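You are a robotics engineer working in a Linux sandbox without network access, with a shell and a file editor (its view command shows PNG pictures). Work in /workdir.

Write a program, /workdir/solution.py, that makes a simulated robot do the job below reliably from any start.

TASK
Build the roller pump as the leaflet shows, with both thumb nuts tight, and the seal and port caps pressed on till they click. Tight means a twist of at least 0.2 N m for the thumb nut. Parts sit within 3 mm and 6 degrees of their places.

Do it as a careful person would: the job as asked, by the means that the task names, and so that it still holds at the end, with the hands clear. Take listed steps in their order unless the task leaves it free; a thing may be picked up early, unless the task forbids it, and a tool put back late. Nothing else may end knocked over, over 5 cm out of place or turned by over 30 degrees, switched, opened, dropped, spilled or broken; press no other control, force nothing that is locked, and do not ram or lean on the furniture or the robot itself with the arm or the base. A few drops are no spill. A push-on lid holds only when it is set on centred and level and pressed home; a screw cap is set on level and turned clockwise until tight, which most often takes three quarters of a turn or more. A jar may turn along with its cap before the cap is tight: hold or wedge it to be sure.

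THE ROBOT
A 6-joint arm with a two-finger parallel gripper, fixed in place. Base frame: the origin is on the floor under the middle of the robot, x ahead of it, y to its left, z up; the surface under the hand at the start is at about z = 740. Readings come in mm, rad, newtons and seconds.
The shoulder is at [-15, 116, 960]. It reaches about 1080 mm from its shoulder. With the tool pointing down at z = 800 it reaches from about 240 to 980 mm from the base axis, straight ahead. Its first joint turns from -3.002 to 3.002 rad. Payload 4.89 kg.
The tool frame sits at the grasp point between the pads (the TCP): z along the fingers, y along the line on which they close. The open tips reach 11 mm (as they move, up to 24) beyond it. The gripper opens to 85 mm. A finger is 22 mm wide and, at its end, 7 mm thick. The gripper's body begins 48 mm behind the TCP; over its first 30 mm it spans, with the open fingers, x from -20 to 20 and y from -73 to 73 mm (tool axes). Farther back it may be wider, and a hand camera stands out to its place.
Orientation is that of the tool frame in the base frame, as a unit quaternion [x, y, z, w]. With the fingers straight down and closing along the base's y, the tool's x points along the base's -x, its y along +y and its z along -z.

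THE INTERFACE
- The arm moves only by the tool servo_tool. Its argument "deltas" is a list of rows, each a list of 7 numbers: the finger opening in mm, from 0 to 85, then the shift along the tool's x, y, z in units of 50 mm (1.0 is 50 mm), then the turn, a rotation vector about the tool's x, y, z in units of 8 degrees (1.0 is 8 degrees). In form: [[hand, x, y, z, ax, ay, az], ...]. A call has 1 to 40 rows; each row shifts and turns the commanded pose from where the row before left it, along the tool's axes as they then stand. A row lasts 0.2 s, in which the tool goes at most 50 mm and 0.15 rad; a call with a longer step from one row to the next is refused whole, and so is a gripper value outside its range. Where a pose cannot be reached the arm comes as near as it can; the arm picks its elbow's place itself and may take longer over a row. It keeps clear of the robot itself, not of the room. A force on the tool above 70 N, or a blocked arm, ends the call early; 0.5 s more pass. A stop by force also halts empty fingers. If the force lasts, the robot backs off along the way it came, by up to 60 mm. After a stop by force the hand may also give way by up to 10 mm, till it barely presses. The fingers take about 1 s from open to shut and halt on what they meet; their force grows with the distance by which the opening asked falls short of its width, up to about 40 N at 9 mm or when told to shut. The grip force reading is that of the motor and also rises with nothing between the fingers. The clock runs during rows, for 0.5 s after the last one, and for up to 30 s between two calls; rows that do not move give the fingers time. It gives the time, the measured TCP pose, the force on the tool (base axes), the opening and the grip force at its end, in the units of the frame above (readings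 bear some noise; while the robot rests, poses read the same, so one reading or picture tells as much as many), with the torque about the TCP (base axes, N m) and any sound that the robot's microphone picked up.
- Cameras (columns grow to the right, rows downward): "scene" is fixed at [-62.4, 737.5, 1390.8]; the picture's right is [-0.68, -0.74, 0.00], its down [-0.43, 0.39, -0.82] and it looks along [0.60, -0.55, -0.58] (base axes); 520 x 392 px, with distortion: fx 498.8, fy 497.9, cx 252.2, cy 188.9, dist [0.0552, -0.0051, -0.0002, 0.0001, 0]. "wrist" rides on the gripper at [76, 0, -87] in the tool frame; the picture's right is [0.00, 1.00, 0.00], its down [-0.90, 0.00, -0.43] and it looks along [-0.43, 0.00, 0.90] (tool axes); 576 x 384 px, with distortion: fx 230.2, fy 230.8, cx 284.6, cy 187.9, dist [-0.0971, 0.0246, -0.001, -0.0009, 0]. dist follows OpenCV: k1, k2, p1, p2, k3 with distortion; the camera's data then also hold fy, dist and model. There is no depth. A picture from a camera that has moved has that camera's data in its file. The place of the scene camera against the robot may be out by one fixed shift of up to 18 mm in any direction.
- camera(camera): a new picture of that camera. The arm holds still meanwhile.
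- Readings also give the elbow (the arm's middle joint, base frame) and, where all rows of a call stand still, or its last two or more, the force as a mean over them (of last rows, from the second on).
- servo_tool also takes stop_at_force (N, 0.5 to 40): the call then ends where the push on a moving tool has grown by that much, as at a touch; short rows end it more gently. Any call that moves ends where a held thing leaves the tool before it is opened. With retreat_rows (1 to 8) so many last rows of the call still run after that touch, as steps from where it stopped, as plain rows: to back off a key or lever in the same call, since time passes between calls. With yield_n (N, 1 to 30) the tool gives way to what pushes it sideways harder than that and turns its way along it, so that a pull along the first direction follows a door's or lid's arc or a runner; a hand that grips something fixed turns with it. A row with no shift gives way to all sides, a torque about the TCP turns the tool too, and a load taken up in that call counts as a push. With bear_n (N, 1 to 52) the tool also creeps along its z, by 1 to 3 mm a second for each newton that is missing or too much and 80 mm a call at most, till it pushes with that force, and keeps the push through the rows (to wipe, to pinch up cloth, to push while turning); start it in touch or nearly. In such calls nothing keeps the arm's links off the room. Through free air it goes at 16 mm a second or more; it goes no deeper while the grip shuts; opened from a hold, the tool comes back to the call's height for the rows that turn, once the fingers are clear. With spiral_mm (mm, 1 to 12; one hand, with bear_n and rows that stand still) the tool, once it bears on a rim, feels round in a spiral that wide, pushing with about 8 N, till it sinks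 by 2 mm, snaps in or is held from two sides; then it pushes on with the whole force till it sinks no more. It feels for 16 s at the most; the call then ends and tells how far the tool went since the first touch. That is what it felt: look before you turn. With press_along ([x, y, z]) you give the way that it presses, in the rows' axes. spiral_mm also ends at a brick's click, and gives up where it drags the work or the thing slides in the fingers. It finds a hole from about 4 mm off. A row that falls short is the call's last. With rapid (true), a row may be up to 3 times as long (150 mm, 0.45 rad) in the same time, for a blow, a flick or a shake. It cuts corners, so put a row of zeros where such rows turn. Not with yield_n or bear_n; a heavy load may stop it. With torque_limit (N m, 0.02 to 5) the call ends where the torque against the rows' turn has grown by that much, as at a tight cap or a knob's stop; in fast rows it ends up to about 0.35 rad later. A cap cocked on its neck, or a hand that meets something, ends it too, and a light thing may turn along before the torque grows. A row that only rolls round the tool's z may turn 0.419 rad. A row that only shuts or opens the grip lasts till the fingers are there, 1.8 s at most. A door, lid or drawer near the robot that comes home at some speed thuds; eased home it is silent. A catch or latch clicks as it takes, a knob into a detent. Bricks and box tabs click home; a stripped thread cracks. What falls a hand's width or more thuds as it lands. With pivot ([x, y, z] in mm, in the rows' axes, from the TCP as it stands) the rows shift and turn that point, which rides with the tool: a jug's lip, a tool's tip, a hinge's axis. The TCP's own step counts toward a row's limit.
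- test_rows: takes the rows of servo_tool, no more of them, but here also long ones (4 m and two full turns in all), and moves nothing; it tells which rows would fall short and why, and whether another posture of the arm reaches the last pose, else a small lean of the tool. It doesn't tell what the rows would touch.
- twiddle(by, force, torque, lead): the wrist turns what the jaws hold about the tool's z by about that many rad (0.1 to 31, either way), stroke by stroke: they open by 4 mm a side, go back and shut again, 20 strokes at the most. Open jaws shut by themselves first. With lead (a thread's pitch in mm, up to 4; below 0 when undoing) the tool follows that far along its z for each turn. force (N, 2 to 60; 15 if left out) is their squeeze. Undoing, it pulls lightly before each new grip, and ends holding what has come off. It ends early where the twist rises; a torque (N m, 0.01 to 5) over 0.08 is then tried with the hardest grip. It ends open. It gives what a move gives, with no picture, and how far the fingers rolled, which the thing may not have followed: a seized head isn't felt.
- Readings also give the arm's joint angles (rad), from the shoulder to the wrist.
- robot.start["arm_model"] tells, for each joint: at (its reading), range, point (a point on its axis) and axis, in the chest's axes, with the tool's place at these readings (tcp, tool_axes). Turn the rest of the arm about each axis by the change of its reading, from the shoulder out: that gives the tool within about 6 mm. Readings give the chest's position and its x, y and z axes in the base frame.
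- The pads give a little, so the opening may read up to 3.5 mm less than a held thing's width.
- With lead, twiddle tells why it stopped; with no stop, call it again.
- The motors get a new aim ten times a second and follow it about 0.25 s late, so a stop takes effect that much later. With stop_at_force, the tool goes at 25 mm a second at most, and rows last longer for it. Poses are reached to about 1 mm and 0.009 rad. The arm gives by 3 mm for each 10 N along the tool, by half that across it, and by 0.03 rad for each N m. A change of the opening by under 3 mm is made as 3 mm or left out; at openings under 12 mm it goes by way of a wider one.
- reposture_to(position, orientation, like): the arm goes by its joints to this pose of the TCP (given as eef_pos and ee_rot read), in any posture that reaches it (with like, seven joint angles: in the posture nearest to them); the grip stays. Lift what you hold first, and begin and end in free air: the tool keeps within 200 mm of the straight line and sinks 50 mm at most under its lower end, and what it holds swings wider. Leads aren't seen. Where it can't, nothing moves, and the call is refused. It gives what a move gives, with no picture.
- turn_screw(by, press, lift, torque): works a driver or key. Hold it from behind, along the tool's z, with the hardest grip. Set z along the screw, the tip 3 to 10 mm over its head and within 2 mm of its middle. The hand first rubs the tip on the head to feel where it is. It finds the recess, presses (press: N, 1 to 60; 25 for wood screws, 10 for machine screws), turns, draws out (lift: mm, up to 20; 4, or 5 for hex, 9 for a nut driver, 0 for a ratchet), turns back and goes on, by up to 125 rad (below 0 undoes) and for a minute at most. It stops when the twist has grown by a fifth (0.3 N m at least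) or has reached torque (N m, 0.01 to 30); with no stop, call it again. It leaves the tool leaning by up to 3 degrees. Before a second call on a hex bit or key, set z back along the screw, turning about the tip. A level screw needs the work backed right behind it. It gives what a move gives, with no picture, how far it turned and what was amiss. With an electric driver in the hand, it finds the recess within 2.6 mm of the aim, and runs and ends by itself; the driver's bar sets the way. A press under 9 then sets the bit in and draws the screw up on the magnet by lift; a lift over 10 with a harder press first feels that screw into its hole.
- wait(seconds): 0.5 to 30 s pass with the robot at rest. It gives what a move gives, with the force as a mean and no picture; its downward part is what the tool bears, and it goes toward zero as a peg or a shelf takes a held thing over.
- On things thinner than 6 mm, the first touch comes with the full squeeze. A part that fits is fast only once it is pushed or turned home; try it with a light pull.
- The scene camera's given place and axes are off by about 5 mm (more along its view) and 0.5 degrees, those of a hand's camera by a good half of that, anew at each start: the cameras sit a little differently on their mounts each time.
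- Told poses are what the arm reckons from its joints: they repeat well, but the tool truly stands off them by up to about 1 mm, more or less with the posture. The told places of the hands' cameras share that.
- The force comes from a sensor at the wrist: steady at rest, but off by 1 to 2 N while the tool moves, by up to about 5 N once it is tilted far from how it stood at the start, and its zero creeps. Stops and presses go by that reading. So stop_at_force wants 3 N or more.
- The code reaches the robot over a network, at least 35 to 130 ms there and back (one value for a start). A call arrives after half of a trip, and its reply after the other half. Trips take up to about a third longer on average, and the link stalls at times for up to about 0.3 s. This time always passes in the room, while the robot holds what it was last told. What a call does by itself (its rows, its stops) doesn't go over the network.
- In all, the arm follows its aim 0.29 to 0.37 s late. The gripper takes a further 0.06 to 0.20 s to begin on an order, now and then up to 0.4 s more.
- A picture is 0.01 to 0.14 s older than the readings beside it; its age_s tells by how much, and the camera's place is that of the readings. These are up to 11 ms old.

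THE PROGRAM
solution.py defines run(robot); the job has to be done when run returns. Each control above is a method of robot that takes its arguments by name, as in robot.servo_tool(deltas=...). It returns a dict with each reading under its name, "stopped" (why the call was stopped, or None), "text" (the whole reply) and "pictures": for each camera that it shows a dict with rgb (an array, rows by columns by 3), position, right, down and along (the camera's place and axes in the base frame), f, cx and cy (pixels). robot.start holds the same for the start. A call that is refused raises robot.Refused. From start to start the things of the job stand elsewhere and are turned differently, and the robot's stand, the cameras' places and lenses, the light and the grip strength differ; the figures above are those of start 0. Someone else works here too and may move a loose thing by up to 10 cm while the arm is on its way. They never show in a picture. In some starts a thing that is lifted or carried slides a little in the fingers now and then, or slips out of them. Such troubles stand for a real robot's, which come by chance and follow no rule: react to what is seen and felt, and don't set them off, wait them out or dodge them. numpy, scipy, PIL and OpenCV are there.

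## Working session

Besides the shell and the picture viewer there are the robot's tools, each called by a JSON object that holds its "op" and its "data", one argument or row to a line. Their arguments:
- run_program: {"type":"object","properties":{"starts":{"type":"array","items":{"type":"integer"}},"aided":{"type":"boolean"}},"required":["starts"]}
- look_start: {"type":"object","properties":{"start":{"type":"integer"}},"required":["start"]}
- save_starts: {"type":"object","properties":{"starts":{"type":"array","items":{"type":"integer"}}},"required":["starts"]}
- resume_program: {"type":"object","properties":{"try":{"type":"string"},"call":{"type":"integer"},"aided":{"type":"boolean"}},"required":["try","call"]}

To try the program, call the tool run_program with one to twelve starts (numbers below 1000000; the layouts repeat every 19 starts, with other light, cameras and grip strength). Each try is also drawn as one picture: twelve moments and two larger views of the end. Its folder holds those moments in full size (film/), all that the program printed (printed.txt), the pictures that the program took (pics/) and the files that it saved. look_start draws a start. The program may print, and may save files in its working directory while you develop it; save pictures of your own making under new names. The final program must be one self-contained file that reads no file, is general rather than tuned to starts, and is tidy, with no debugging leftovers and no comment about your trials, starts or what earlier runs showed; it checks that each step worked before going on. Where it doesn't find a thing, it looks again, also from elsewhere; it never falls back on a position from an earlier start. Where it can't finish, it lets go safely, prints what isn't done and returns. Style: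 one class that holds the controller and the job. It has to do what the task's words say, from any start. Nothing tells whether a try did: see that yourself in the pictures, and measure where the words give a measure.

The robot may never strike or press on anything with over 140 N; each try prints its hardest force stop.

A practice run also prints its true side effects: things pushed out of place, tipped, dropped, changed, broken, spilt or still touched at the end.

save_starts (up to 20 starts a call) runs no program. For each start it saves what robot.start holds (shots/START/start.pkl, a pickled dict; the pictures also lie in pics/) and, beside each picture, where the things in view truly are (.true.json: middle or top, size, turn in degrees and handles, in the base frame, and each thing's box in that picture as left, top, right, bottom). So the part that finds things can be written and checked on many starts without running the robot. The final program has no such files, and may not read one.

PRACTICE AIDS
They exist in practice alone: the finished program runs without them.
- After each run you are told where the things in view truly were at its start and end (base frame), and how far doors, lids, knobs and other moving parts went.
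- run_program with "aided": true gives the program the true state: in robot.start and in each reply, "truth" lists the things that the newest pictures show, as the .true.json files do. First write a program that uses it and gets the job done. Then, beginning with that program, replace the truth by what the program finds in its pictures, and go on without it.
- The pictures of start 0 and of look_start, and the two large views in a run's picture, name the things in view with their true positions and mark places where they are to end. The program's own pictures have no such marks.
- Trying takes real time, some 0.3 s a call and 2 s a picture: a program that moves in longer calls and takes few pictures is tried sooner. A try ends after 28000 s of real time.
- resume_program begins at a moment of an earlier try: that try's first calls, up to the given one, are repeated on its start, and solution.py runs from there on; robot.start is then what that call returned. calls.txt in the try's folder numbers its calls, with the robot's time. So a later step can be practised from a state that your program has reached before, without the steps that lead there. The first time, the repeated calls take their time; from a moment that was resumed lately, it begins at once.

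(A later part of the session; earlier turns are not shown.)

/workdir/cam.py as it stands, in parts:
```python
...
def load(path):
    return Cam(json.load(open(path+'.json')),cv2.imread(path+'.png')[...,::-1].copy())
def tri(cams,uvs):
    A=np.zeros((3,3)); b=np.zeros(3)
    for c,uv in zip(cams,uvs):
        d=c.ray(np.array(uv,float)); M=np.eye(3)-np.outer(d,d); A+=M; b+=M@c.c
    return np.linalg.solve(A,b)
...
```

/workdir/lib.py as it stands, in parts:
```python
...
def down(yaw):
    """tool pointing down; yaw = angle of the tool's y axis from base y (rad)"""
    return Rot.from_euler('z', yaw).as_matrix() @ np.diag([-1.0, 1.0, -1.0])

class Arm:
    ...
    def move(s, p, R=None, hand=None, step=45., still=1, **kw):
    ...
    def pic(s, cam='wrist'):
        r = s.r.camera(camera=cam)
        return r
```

View /workdir/v/l003.png

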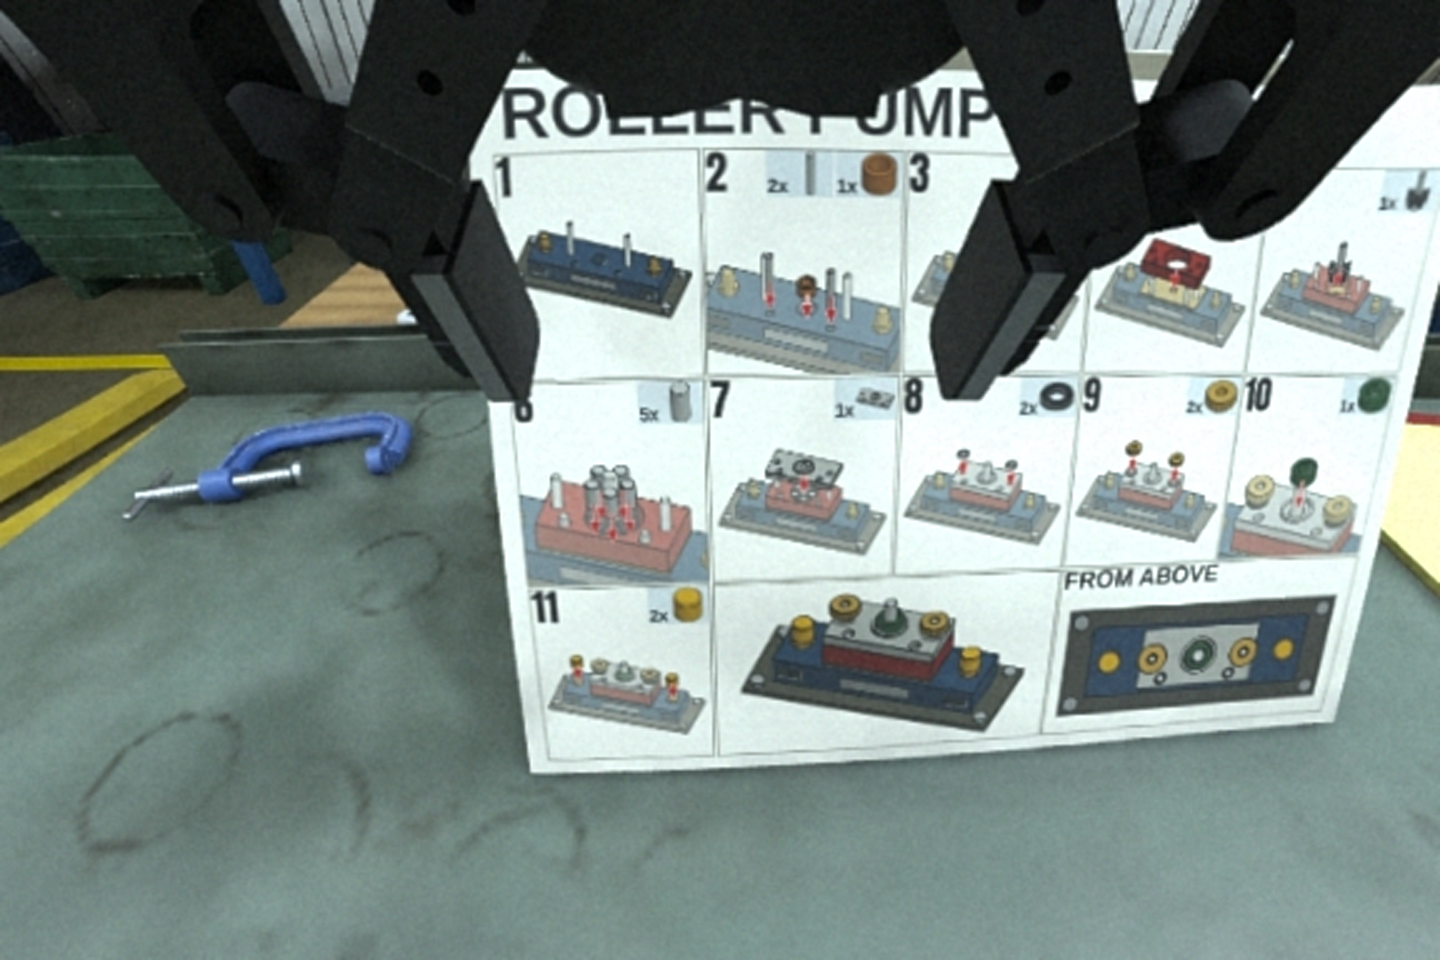

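```bash
cd /workdir; python3 -c "
from cam import *
a=load('runs/003_start0/pics/003_wrist');b=load('runs/003_start0/pics/006_wrist')
f=lambda x,y:[575-(x+.5)/2.5+.5,383-(y+.5)/2.5+.5]
print(tri([a,b],[f(878,174),f(550,181)]))
print(tri([a,b],[f(1198,655),f(953,670)]))
print(tri([a,b],[f(688,603),f(403,605)]))
"
cat > t1.py <<'E'
def look_pose(target, along, dist, right=(0,1,0)):
    a=np.array(along,float); a/=np.linalg.norm(a)
    r=np.array(right,float); r-=a*(r@a); r/=np.linalg.norm(r)
    d=np.cross(a,r)
    Rc=np.c_[r,d,a]
    Ct=np.c_[[0,1,0],[-0.9024,0,-0.4311],[-0.4311,0,0.9024]]
    R=Rc@Ct.T
    u,_,vt=np.linalg.svd(R); R=u@vt
    c=np.array(target)-a*dist
    return c-R@np.array([76,0,-87.]),R
E
```

```text
[986.34772694 360.61421972 970.47779254]
[886.5904216  183.20032938 782.20205992]
[894.76615933 436.78382392 819.38794343]
```

```bash
cd /workdir; cp t1.py lookp.py; cat > t1.py <<'E'
def run(robot):
    A=Arm(robot)
    A.move([620,300,1050],down(0))
    for z in (945,870,795):
        for y in (440,350,260,170):
            x=860+(z-740)*0.556+(303-y)*0.043
            p,R=look_pose([x,y,z],[0.874,0.04,-0.486],150)
            A.move(p,R); A.pic()
    A.move([700,200,1000],down(0))
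    # parts from above, and oblique
    for t in ([660,240,790],[660,150,790],[660,330,790],[617,16,764],[726,13,756],[507,37,758],[513,-80,760],[612,-103,755],[700,-150,755],[752,188,758],[574,346,755],[494,323,790],[545,530,760]):
        p,R=look_pose(t,[0,0,-1],190)
        A.move(p,R); A.pic()
    A.move([500,300,1000],down(0))
    for t in ([660,240,790],[617,16,764],[726,13,756],[507,37,758],[513,-80,760],[612,-103,755],[700,-150,755],[752,188,758],[574,346,755],[494,323,790],[545,530,760]):
        p,R=look_pose(t,[0.85,0,-0.5],170)
        if p[2]<865: p=p+(865-p[2])*np.array([-0.3,0,1])
        A.move(p,R); A.pic()
E
cat lib.py lookp.py t1.py > solution.py
```

```text
(no output)
```

{"op": "run_program", "data": {
  "starts": [0],
  "aided": true
}}

```text
start 0: the program ran to its end; ended at 72 s after 75 calls; force stops 0; side effects: none; picture: runs/004_start0/film.png
truly, at the start (base frame, mm): bronze bushing middle [574.0, 346.0, 747.0], turned -155.0 degrees; pump dowel middle [549.0, 618.0, 773.0], turned -94.0 degrees; pump dowel middle [538.0, 442.0, 773.0], turned -94.0 degrees; pump rotor middle [494.0, 323.0, 782.0], turned 94.0 degrees; pump roller middle [440.0, 491.0, 752.0], turned -131.0 degrees; pump roller middle [419.0, 260.0, 752.0], turned -16.0 degrees; pump roller middle [622.0, 442.0, 752.0], turned 127.0 degrees; pump roller middle [537.0, 249.0, 752.0], turned 115.0 degrees; brass wear plate middle [507.0, 37.0, 756.0], turned -87.0 degrees; cam ring middle [617.0, 16.0, 752.0], turned -99.0 degrees; pump cover middle [726.0, 13.0, 748.0], turned 47.0 degrees; thick washer middle [512.0, -55.0, 756.0], turned -87.0 degrees; thick washer middle [515.0, -105.0, 756.0], turned -87.0 degrees; thumb nut middle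 [431.0, -62.0, 747.0], turned 146.0 degrees; port cap middle [752.0, 188.0, 749.0], turned 123.0 degrees; thumb nut middle [612.0, -103.0, 747.0], turned 100.0 degrees
truly, at the end (base frame, mm): bronze bushing middle [574.0, 346.0, 747.0], turned -155.0 degrees; pump dowel middle [549.0, 618.0, 773.0], turned -94.0 degrees; pump dowel middle [538.0, 442.0, 773.0], turned -94.0 degrees; pump rotor middle [494.0, 323.0, 782.0], turned 94.0 degrees; pump roller middle [440.0, 491.0, 752.0], turned -131.0 degrees; pump roller middle [419.0, 260.0, 752.0], turned -16.0 degrees; pump roller middle [622.0, 442.0, 752.0], turned 127.0 degrees; brass wear plate middle [507.0, 37.0, 756.0], turned -87.0 degrees; cam ring middle [617.0, 16.0, 752.0], turned -99.0 degrees; pump cover middle [726.0, 13.0, 748.0], turned 47.0 degrees; thick washer middle [512.0, -55.0, 756.0], turned -87.0 degrees; thick washer middle [515.0, -105.0, 756.0], turned -87.0 degrees; thumb nut middle [431.0, -62.0, 747.0], turned 146.0 degrees; port cap middle [752.0, 188.0, 749.0], turned 123.0 degrees; thumb nut middle [612.0, -103.0, 747.0], turned 100.0 degrees; port cap middle [794.0, -75.0, 749.0], turned -155.0 degrees
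```

```bash
cd /workdir; ls runs/004_start0/pics | grep png | tr '\n' ' '; python3 -c "
import cv2,numpy as np,glob
fs=sorted(glob.glob('runs/004_start0/pics/*wrist.png'))[1:]
print(len(fs))
ims=[cv2.imread(f)[::-1,::-1] for f in fs]
def crop(im): return cv2.resize(im[110:330,140:440],None,fx=2.4,fy=2.4,interpolation=cv2.INTER_CUBIC)
for r in range(3):
    c=[crop(i) for i in ims[4*r:4*r+4]]
    cv2.imwrite(f'v/leaf{r}.png',np.vstack([np.hstack(c[:2]),np.hstack(c[2:])]))
"
```

```text
000_scene.png 000_wrist.png 003_wrist.png 006_wrist.png 008_wrist.png 010_wrist.png 013_wrist.png 015_wrist.png 017_wrist.png 019_wrist.png 022_wrist.png 024_wrist.png 026_wrist.png 028_wrist.png 032_wrist.png 034_wrist.png 037_wrist.png 039_wrist.png 041_wrist.png 044_wrist.png 046_wrist.png 048_wrist.png 050_wrist.png 053_wrist.png 055_wrist.png 057_wrist.png 060_wrist.png 063_wrist.png 066_wrist.png 068_wrist.png 070_wrist.png 072_wrist.png 075_wrist.png 077_wrist.png 079_wrist.png 082_wrist.png 084_wrist.png 086_wrist.png 36
```

View /workdir/v/leaf0.png

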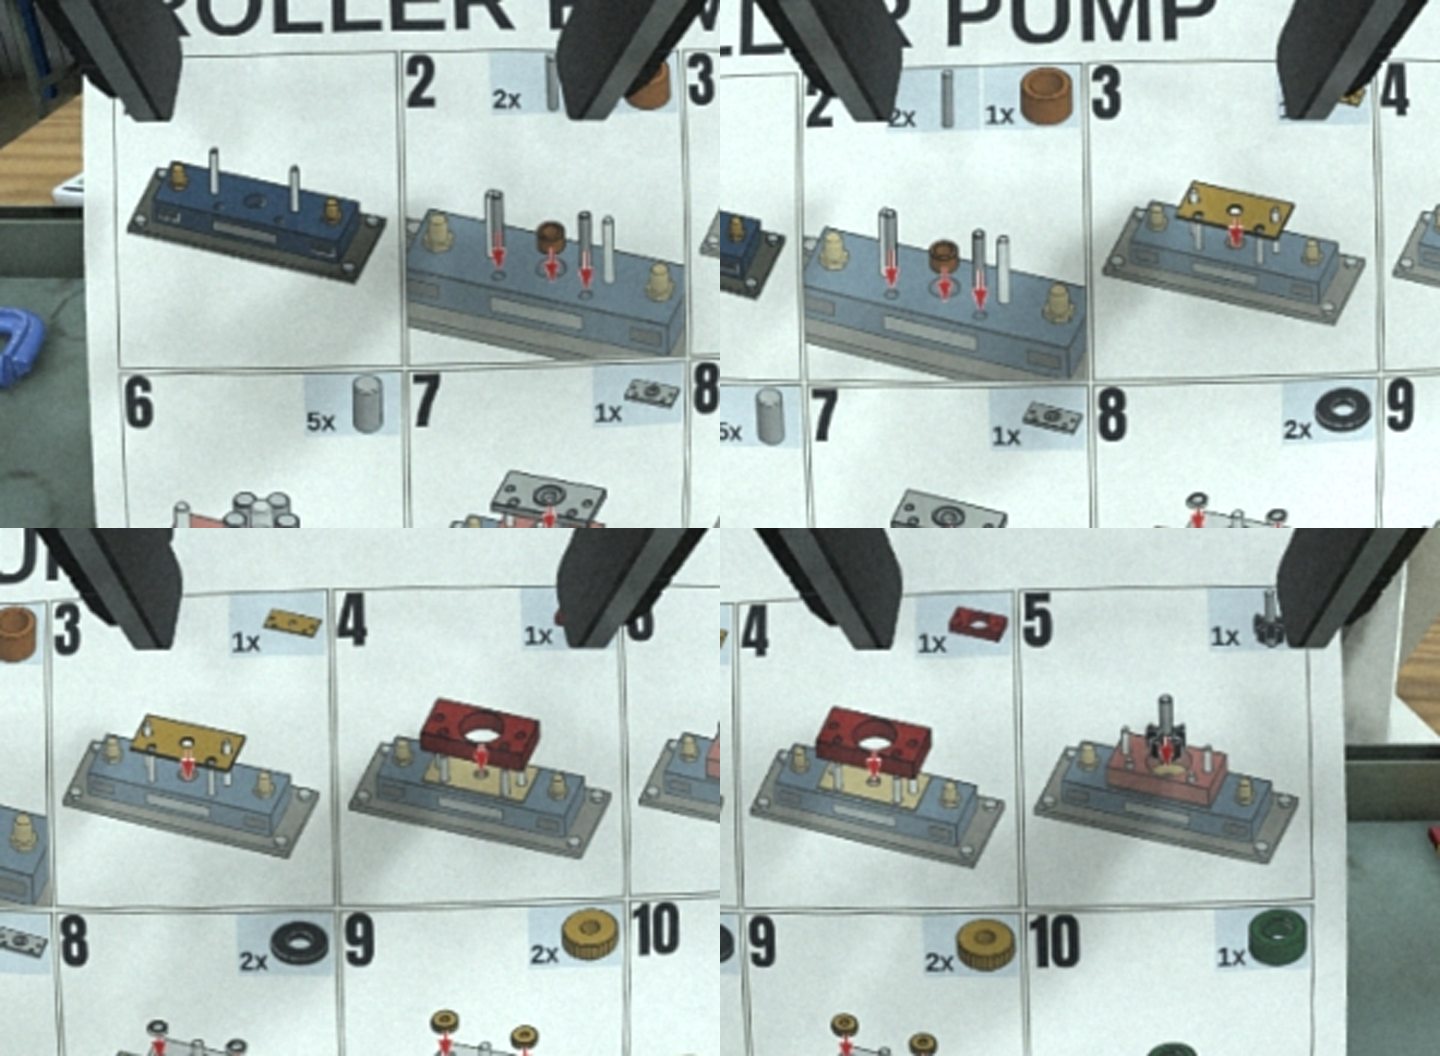

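View /workdir/v/leaf1.png

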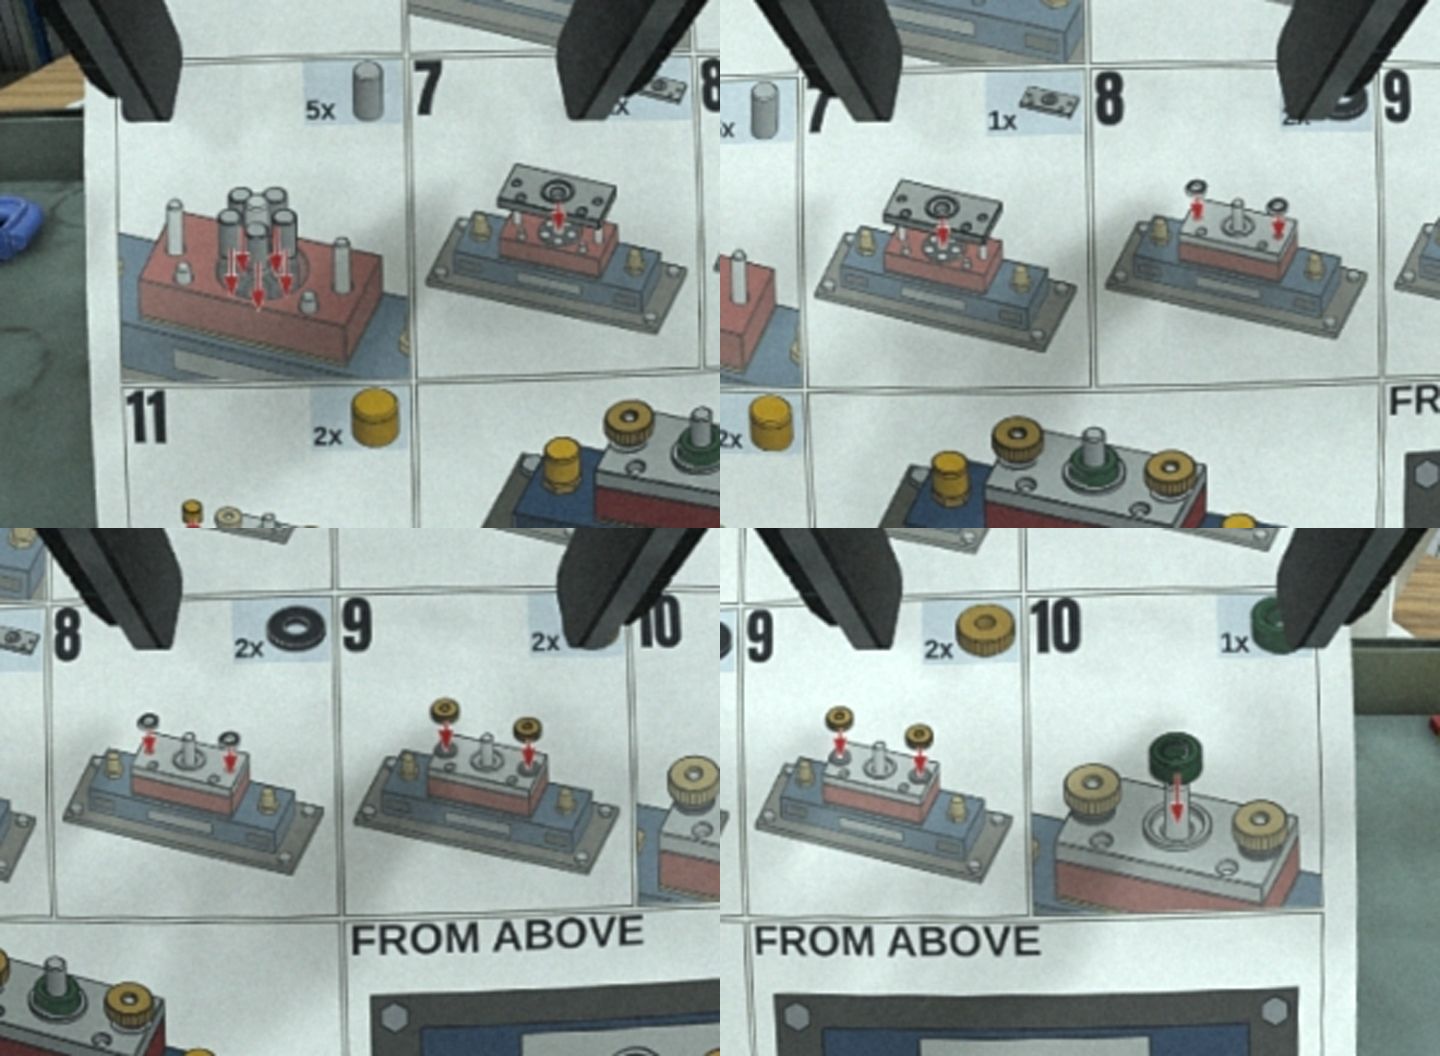

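View /workdir/v/leaf2.png

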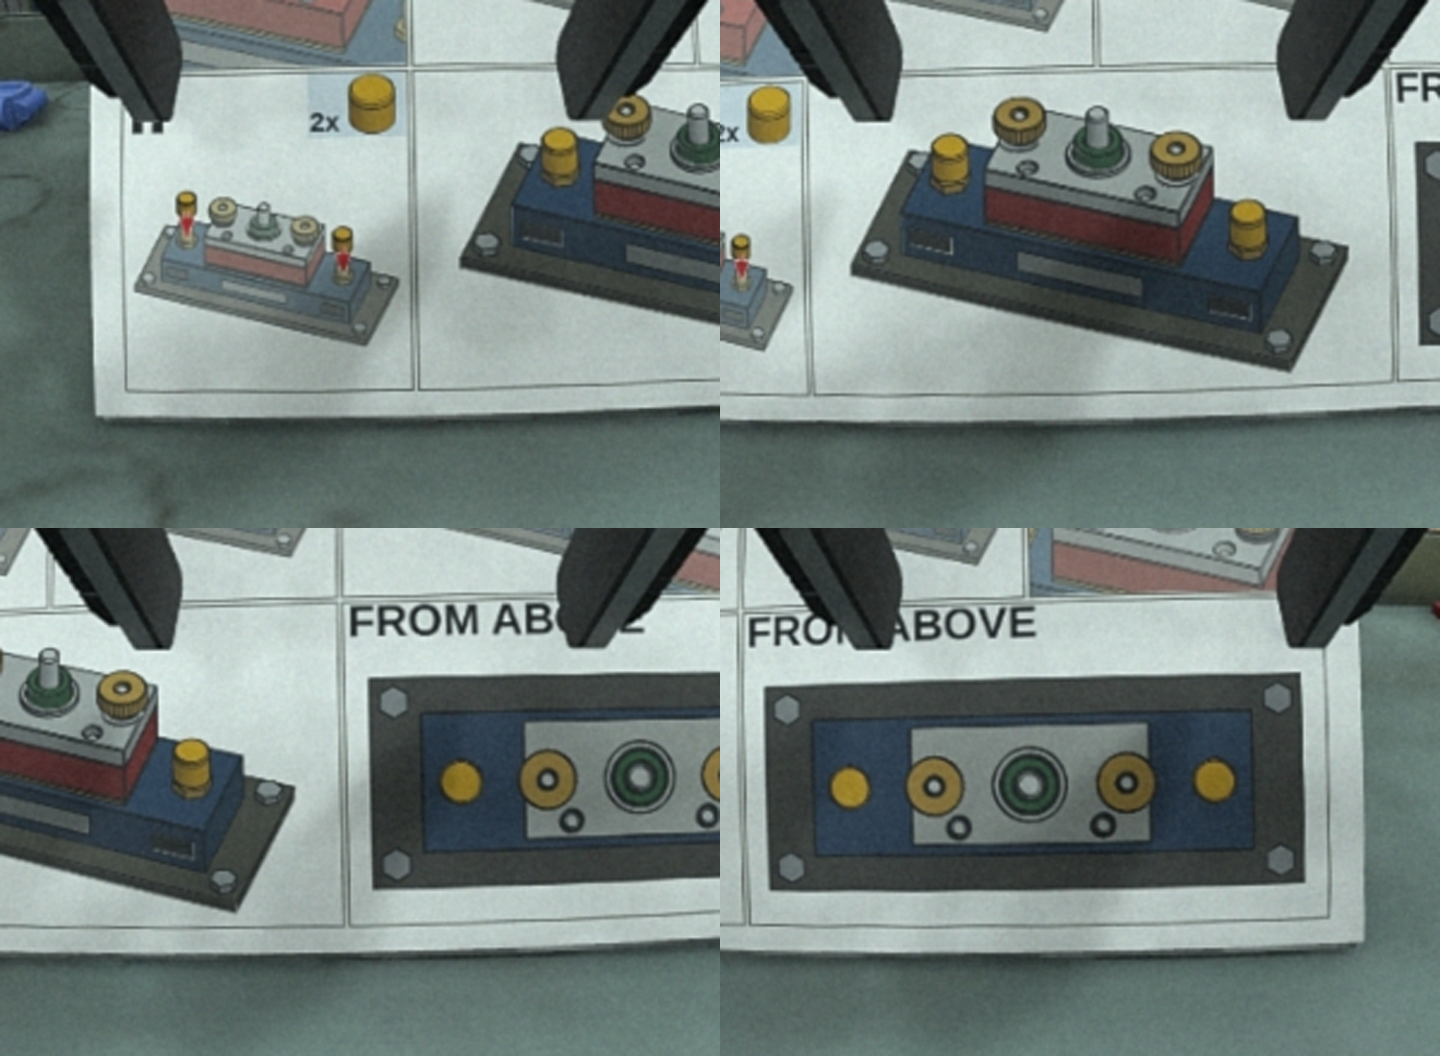

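```bash
cd /workdir; python3 -c "
import cv2,numpy as np,glob
fs=sorted(glob.glob('runs/004_start0/pics/*wrist.png'))[1:]
ims=[cv2.imread(f)[::-1,::-1] for f in fs]
def crop(im,k=3.2): return cv2.resize(im[120:280,180:400],None,fx=k,fy=k,interpolation=cv2.INTER_CUBIC)
cv2.imwrite('v/body.png',np.vstack([cv2.resize(ims[i][100:300,100:480],None,fx=3.5,fy=3.5,interpolation=cv2.INTER_CUBIC) for i in (12,25)]))
def grid(ix,name):
    c=[crop(ims[i]) for i in ix]
    cv2.imwrite(name,np.vstack([np.hstack(c[k:k+2]) for k in range(0,len(c),2)]))
grid([15,26,16,27,17,28],'v/p1.png')
grid([18,29,19,30,20,31],'v/p2.png')
grid([22,33,23,34,24,35],'v/p3.png')
print([ (i,f[-13:-10]) for i,f in enumerate(fs)])
"
```

```text
[(0, '003'), (1, '006'), (2, '008'), (3, '010'), (4, '013'), (5, '015'), (6, '017'), (7, '019'), (8, '022'), (9, '024'), (10, '026'), (11, '028'), (12, '032'), (13, '034'), (14, '037'), (15, '039'), (16, '041'), (17, '044'), (18, '046'), (19, '048'), (20, '050'), (21, '053'), (22, '055'), (23, '057'), (24, '060'), (25, '063'), (26, '066'), (27, '068'), (28, '070'), (29, '072'), (30, '075'), (31, '077'), (32, '079'), (33, '082'), (34, '084'), (35, '086')]
```

View /workdir/v/body.png

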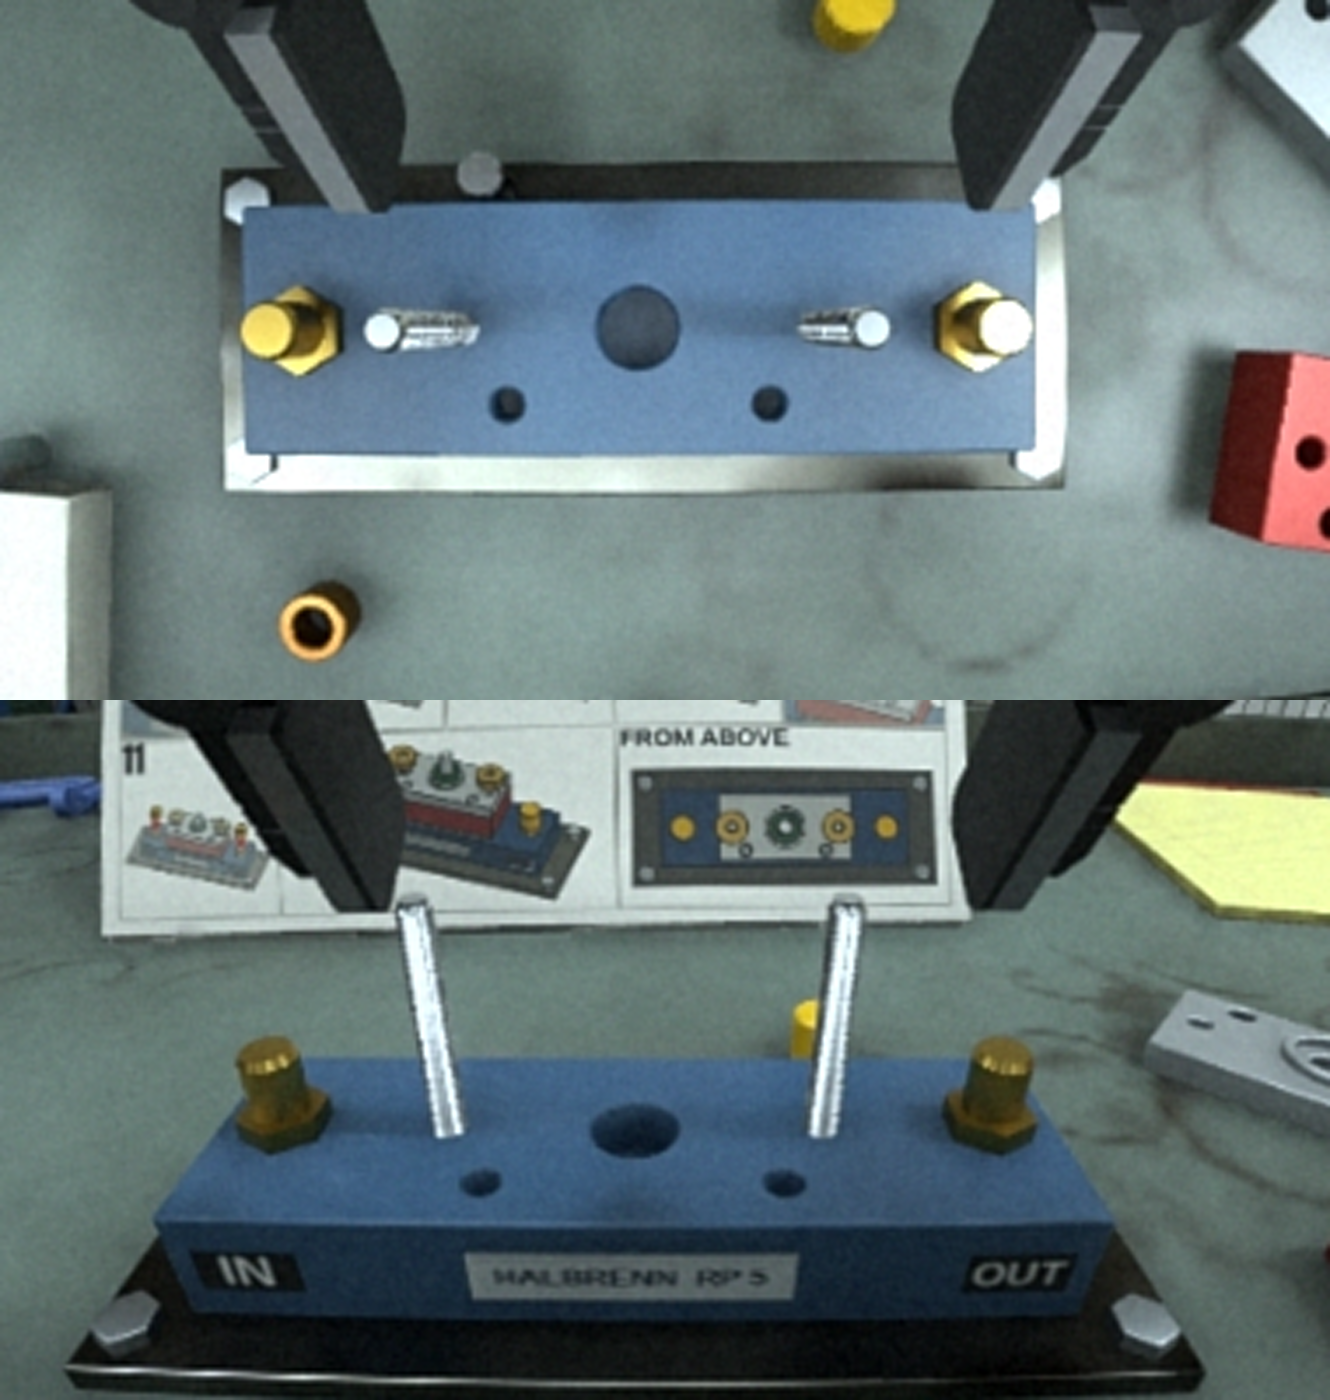

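View /workdir/v/p1.png

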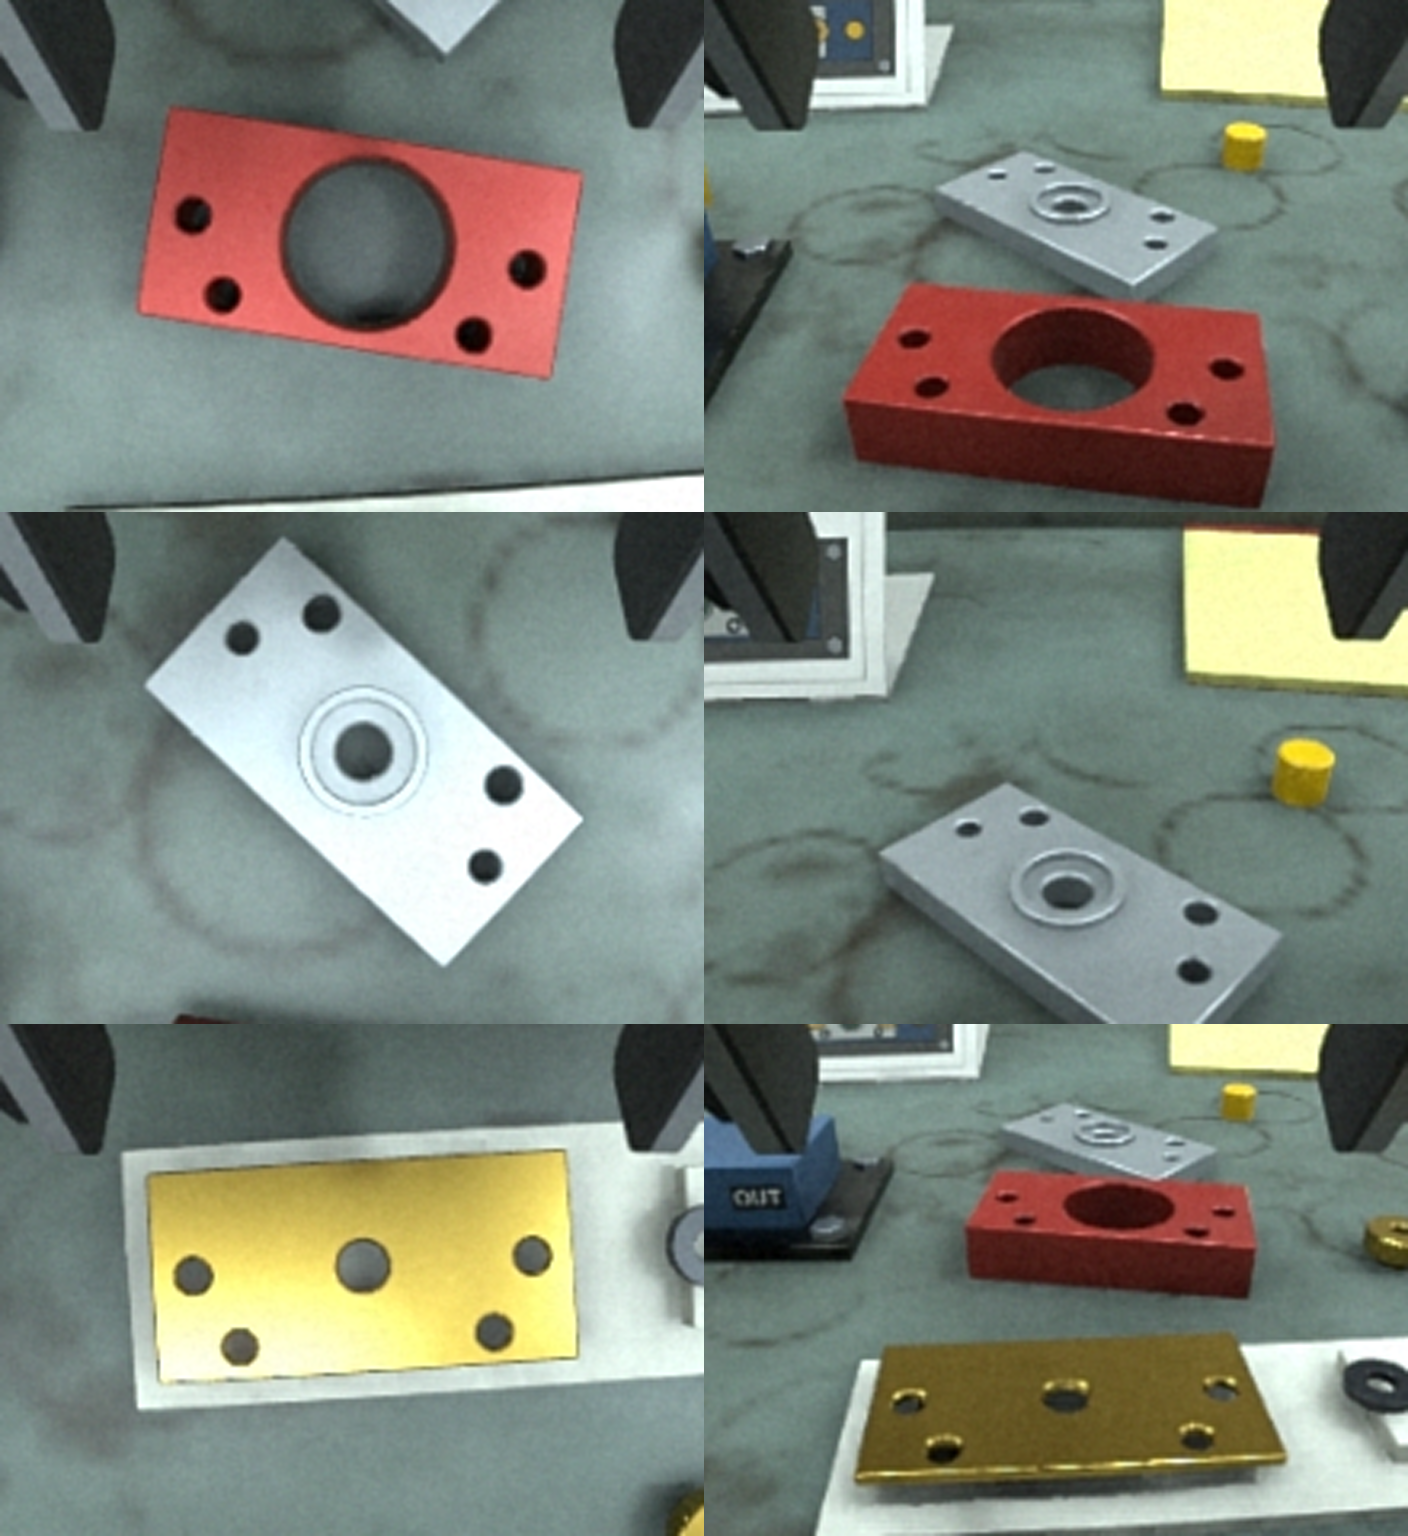

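View /workdir/v/p2.png

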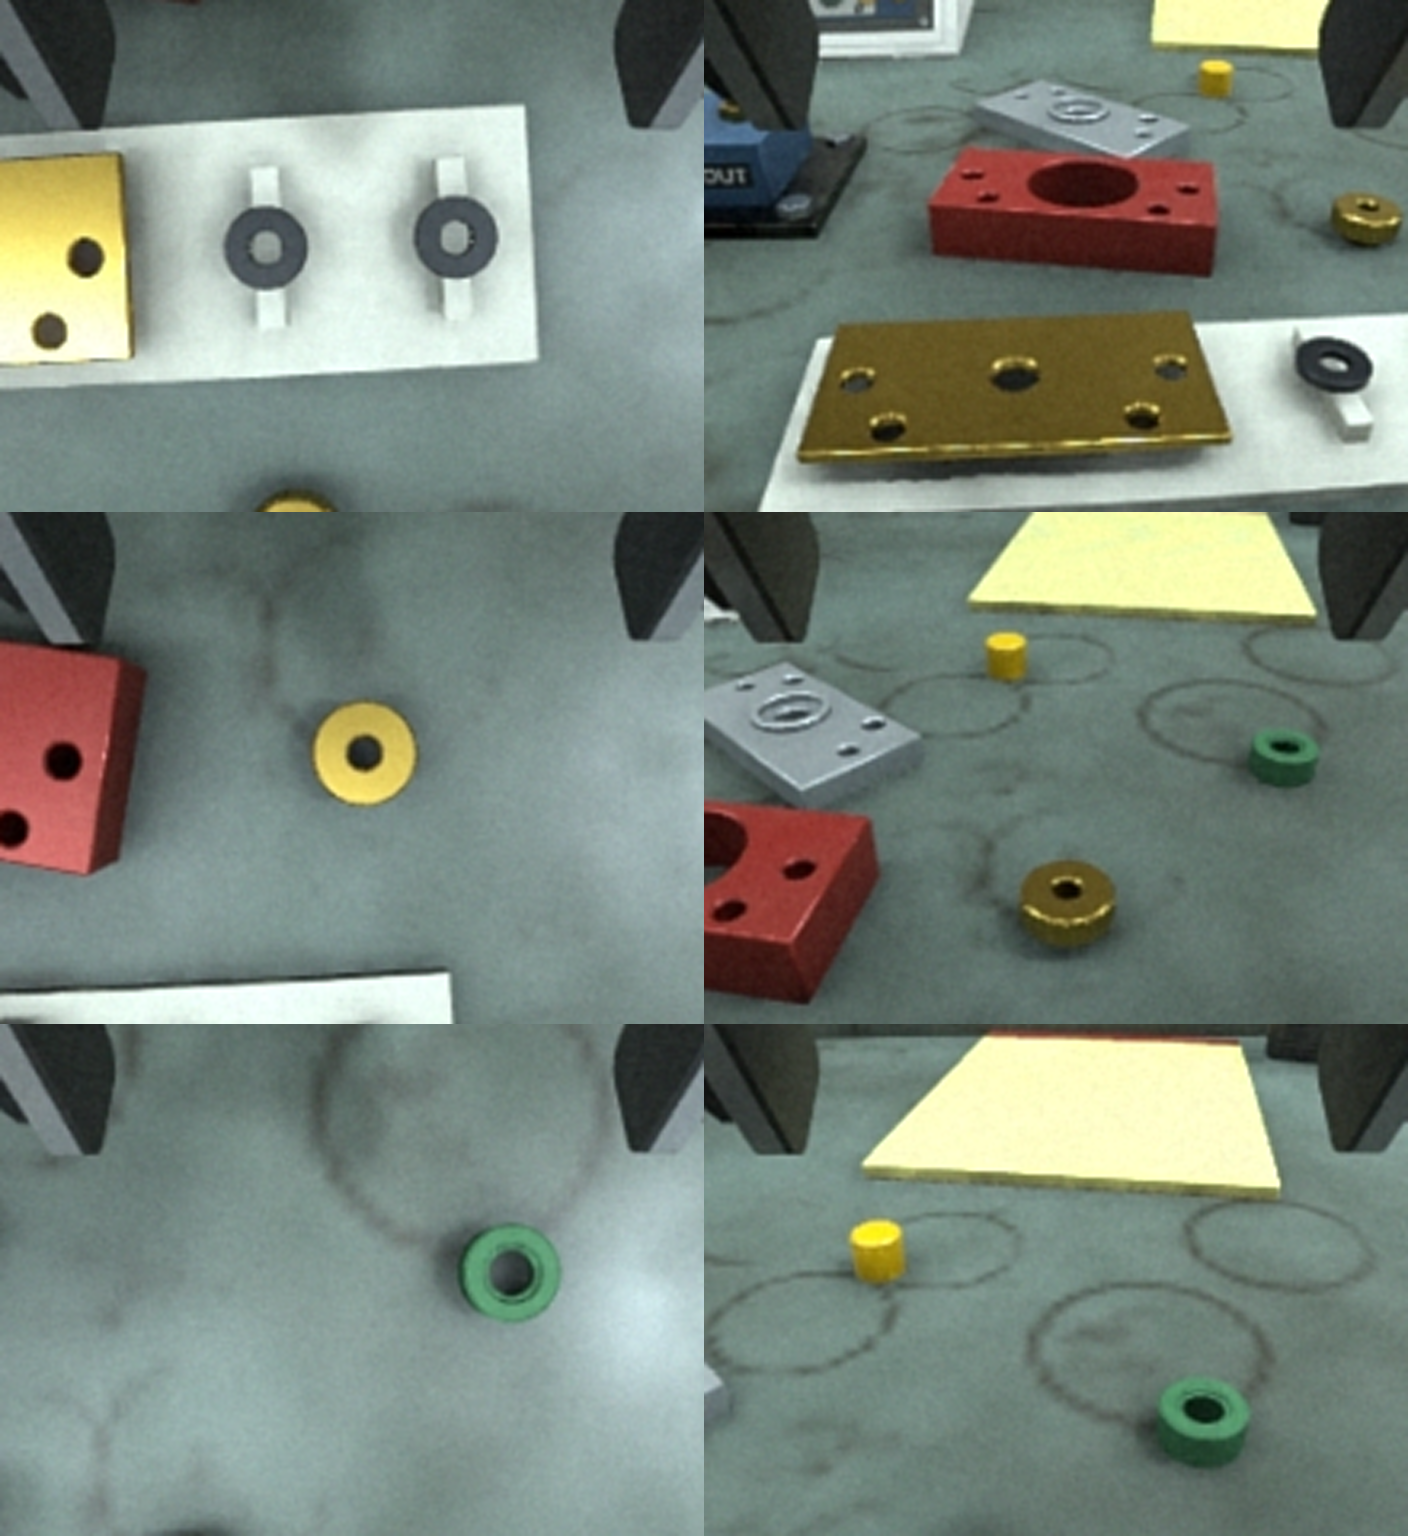

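View /workdir/v/p3.png

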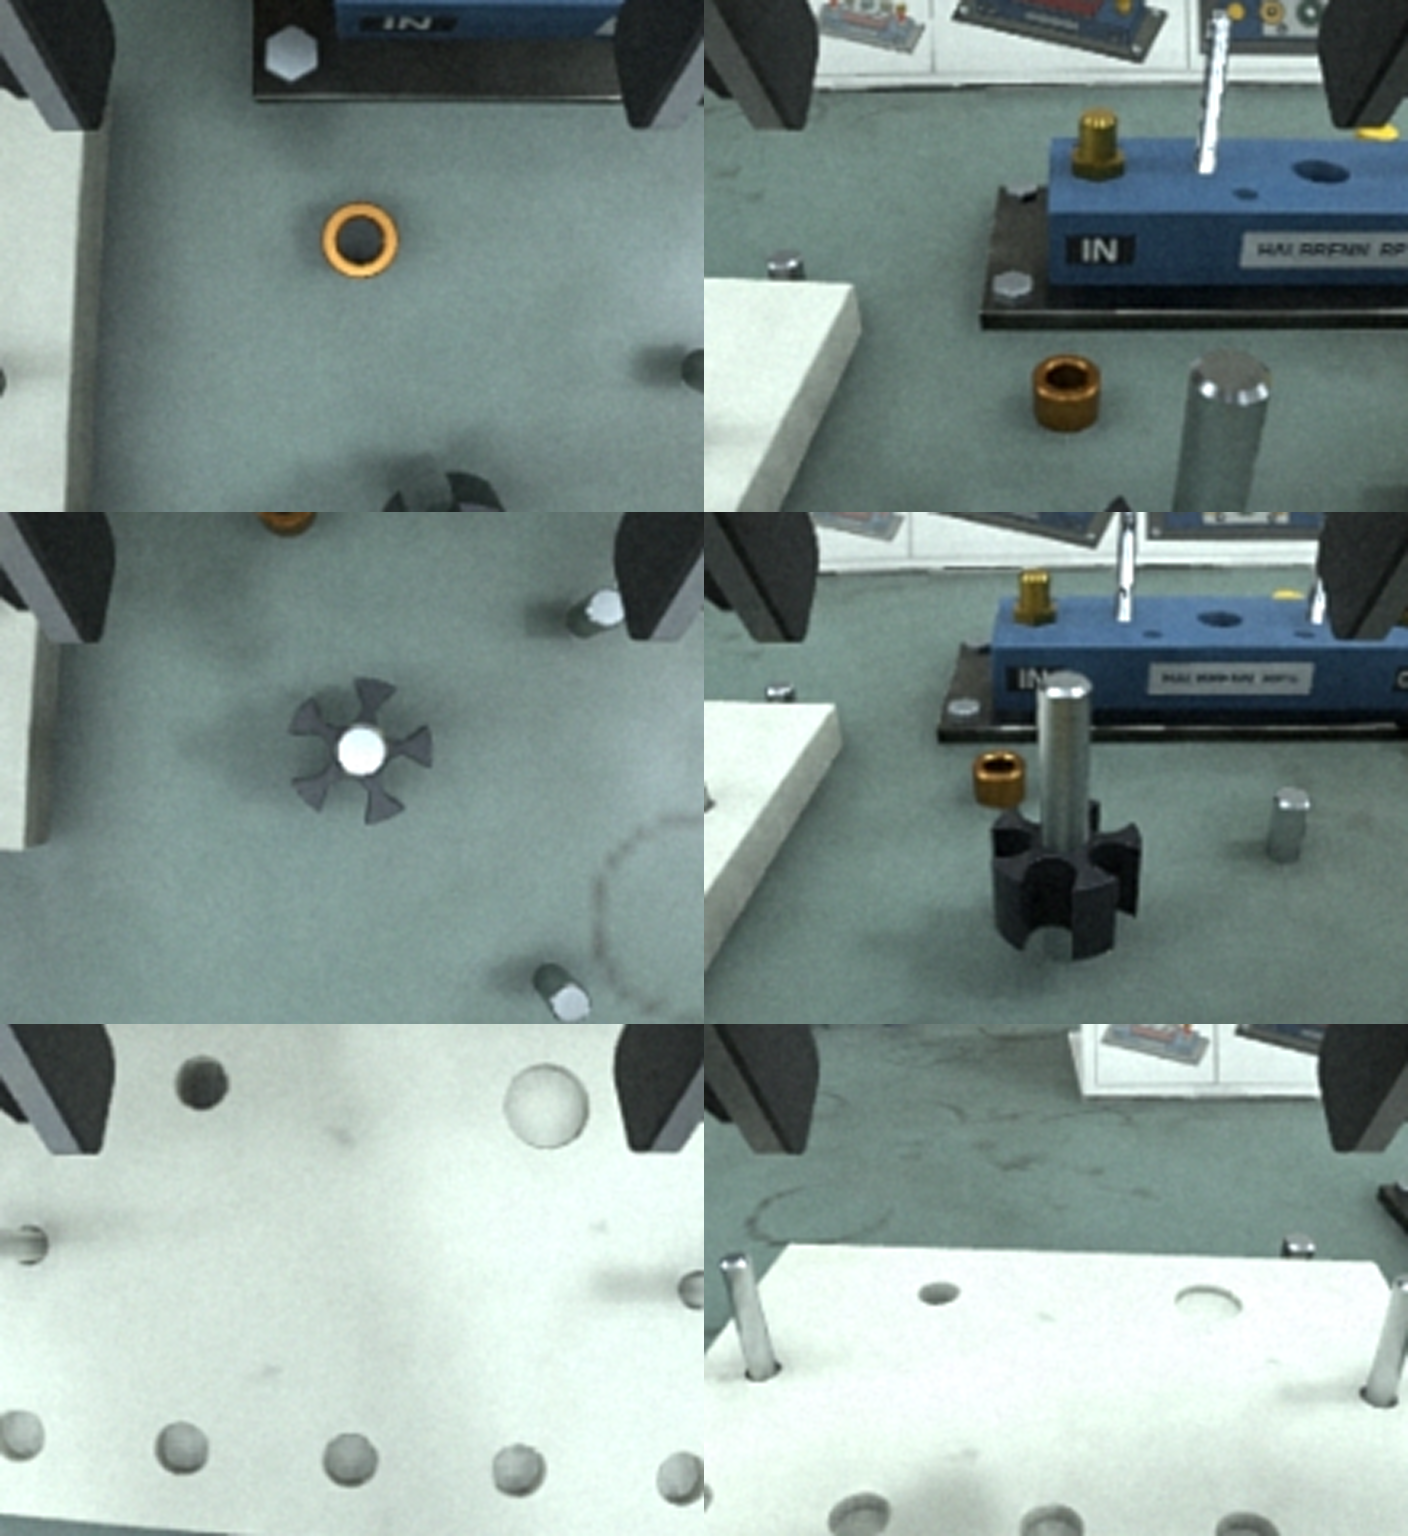

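```bash
cd /workdir
cat > t1.py <<'E'
def run(robot):
    A=Arm(robot)
    def show(r,tag=''): print(tag,r['time'],r['eef_pos'],r['ee_rot'],r['force'],r['opening'],r['gripper_force'],r['stopped'])
    show(A.move([580,180,900],down(0),still=0),'arrive')
    for i in range(3): show(robot.wait(seconds=0.5),'wait')
    for i in range(3): show(robot.servo_tool(deltas=[[85,0,0,0,0,0,0]]),'zero')
    for i in range(5): show(robot.servo_tool(deltas=[[85,0.004,0,0,0,0,0]]),'x-0.2')
    for i in range(5): show(robot.servo_tool(deltas=[[85,-0.004,0,0,0,0,0]]),'x+0.2')
    for i in range(3): show(robot.servo_tool(deltas=[[85,0,0.2,0,0,0,0]]),'y+10')
    for i in range(3): show(robot.servo_tool(deltas=[[85,0,-0.2,0,0,0,0]]),'y-10')
    show(robot.wait(seconds=1),'wait')
    A.last=robot.wait(seconds=0.5); A.p=np.array(A.last['eef_pos']); A.R=Rot.from_quat(A.last['ee_rot']).as_matrix()
    A.move([470,150,900],down(np.pi/2))
    for w in (85,70,55,40,27,20,12,6,0):
        show(A.move([470,150,785],down(np.pi/2),hand=w,still=4),'open %d'%w)
        A.pic()
        r=robot.servo_tool(deltas=[[w,0,0,0.04,0,0,0]]*20,stop_at_force=4); show(r,'touch')
        r=robot.wait(seconds=0.5); show(r,'  rest')
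        A.p=np.array(r['eef_pos'])
        A.move([470,150,785])
    print(r['text'])
    A.move([470,150,900],hand=85)
    for yaw in (-2.2,-1.5,-0.75,0,0.75,1.5,2.2):
        A.move([680,240,880],down(yaw),still=3); A.pic()
    for yaw in (1.5,0,-1.5):
        A.move([680,240,960],down(yaw),still=3); A.pic()
    for yaw in (-1.5,0,1.5):
        R=down(yaw); A.move(np.array([680,240,880])-R@[76,0,0],R,still=3); A.pic()
    for al in ([0,0,-1],[0.8,0,-0.6],[0.3,0.5,-0.8],[0.3,-0.5,-0.8]):
        A.move(*look_pose([680,240,778],al,240),still=3); A.pic()
    A.move([450,300,1000],down(1.57)); A.pic('scene')
E
cat lib.py lookp.py t1.py > solution.py
```

```text
(no output)
```

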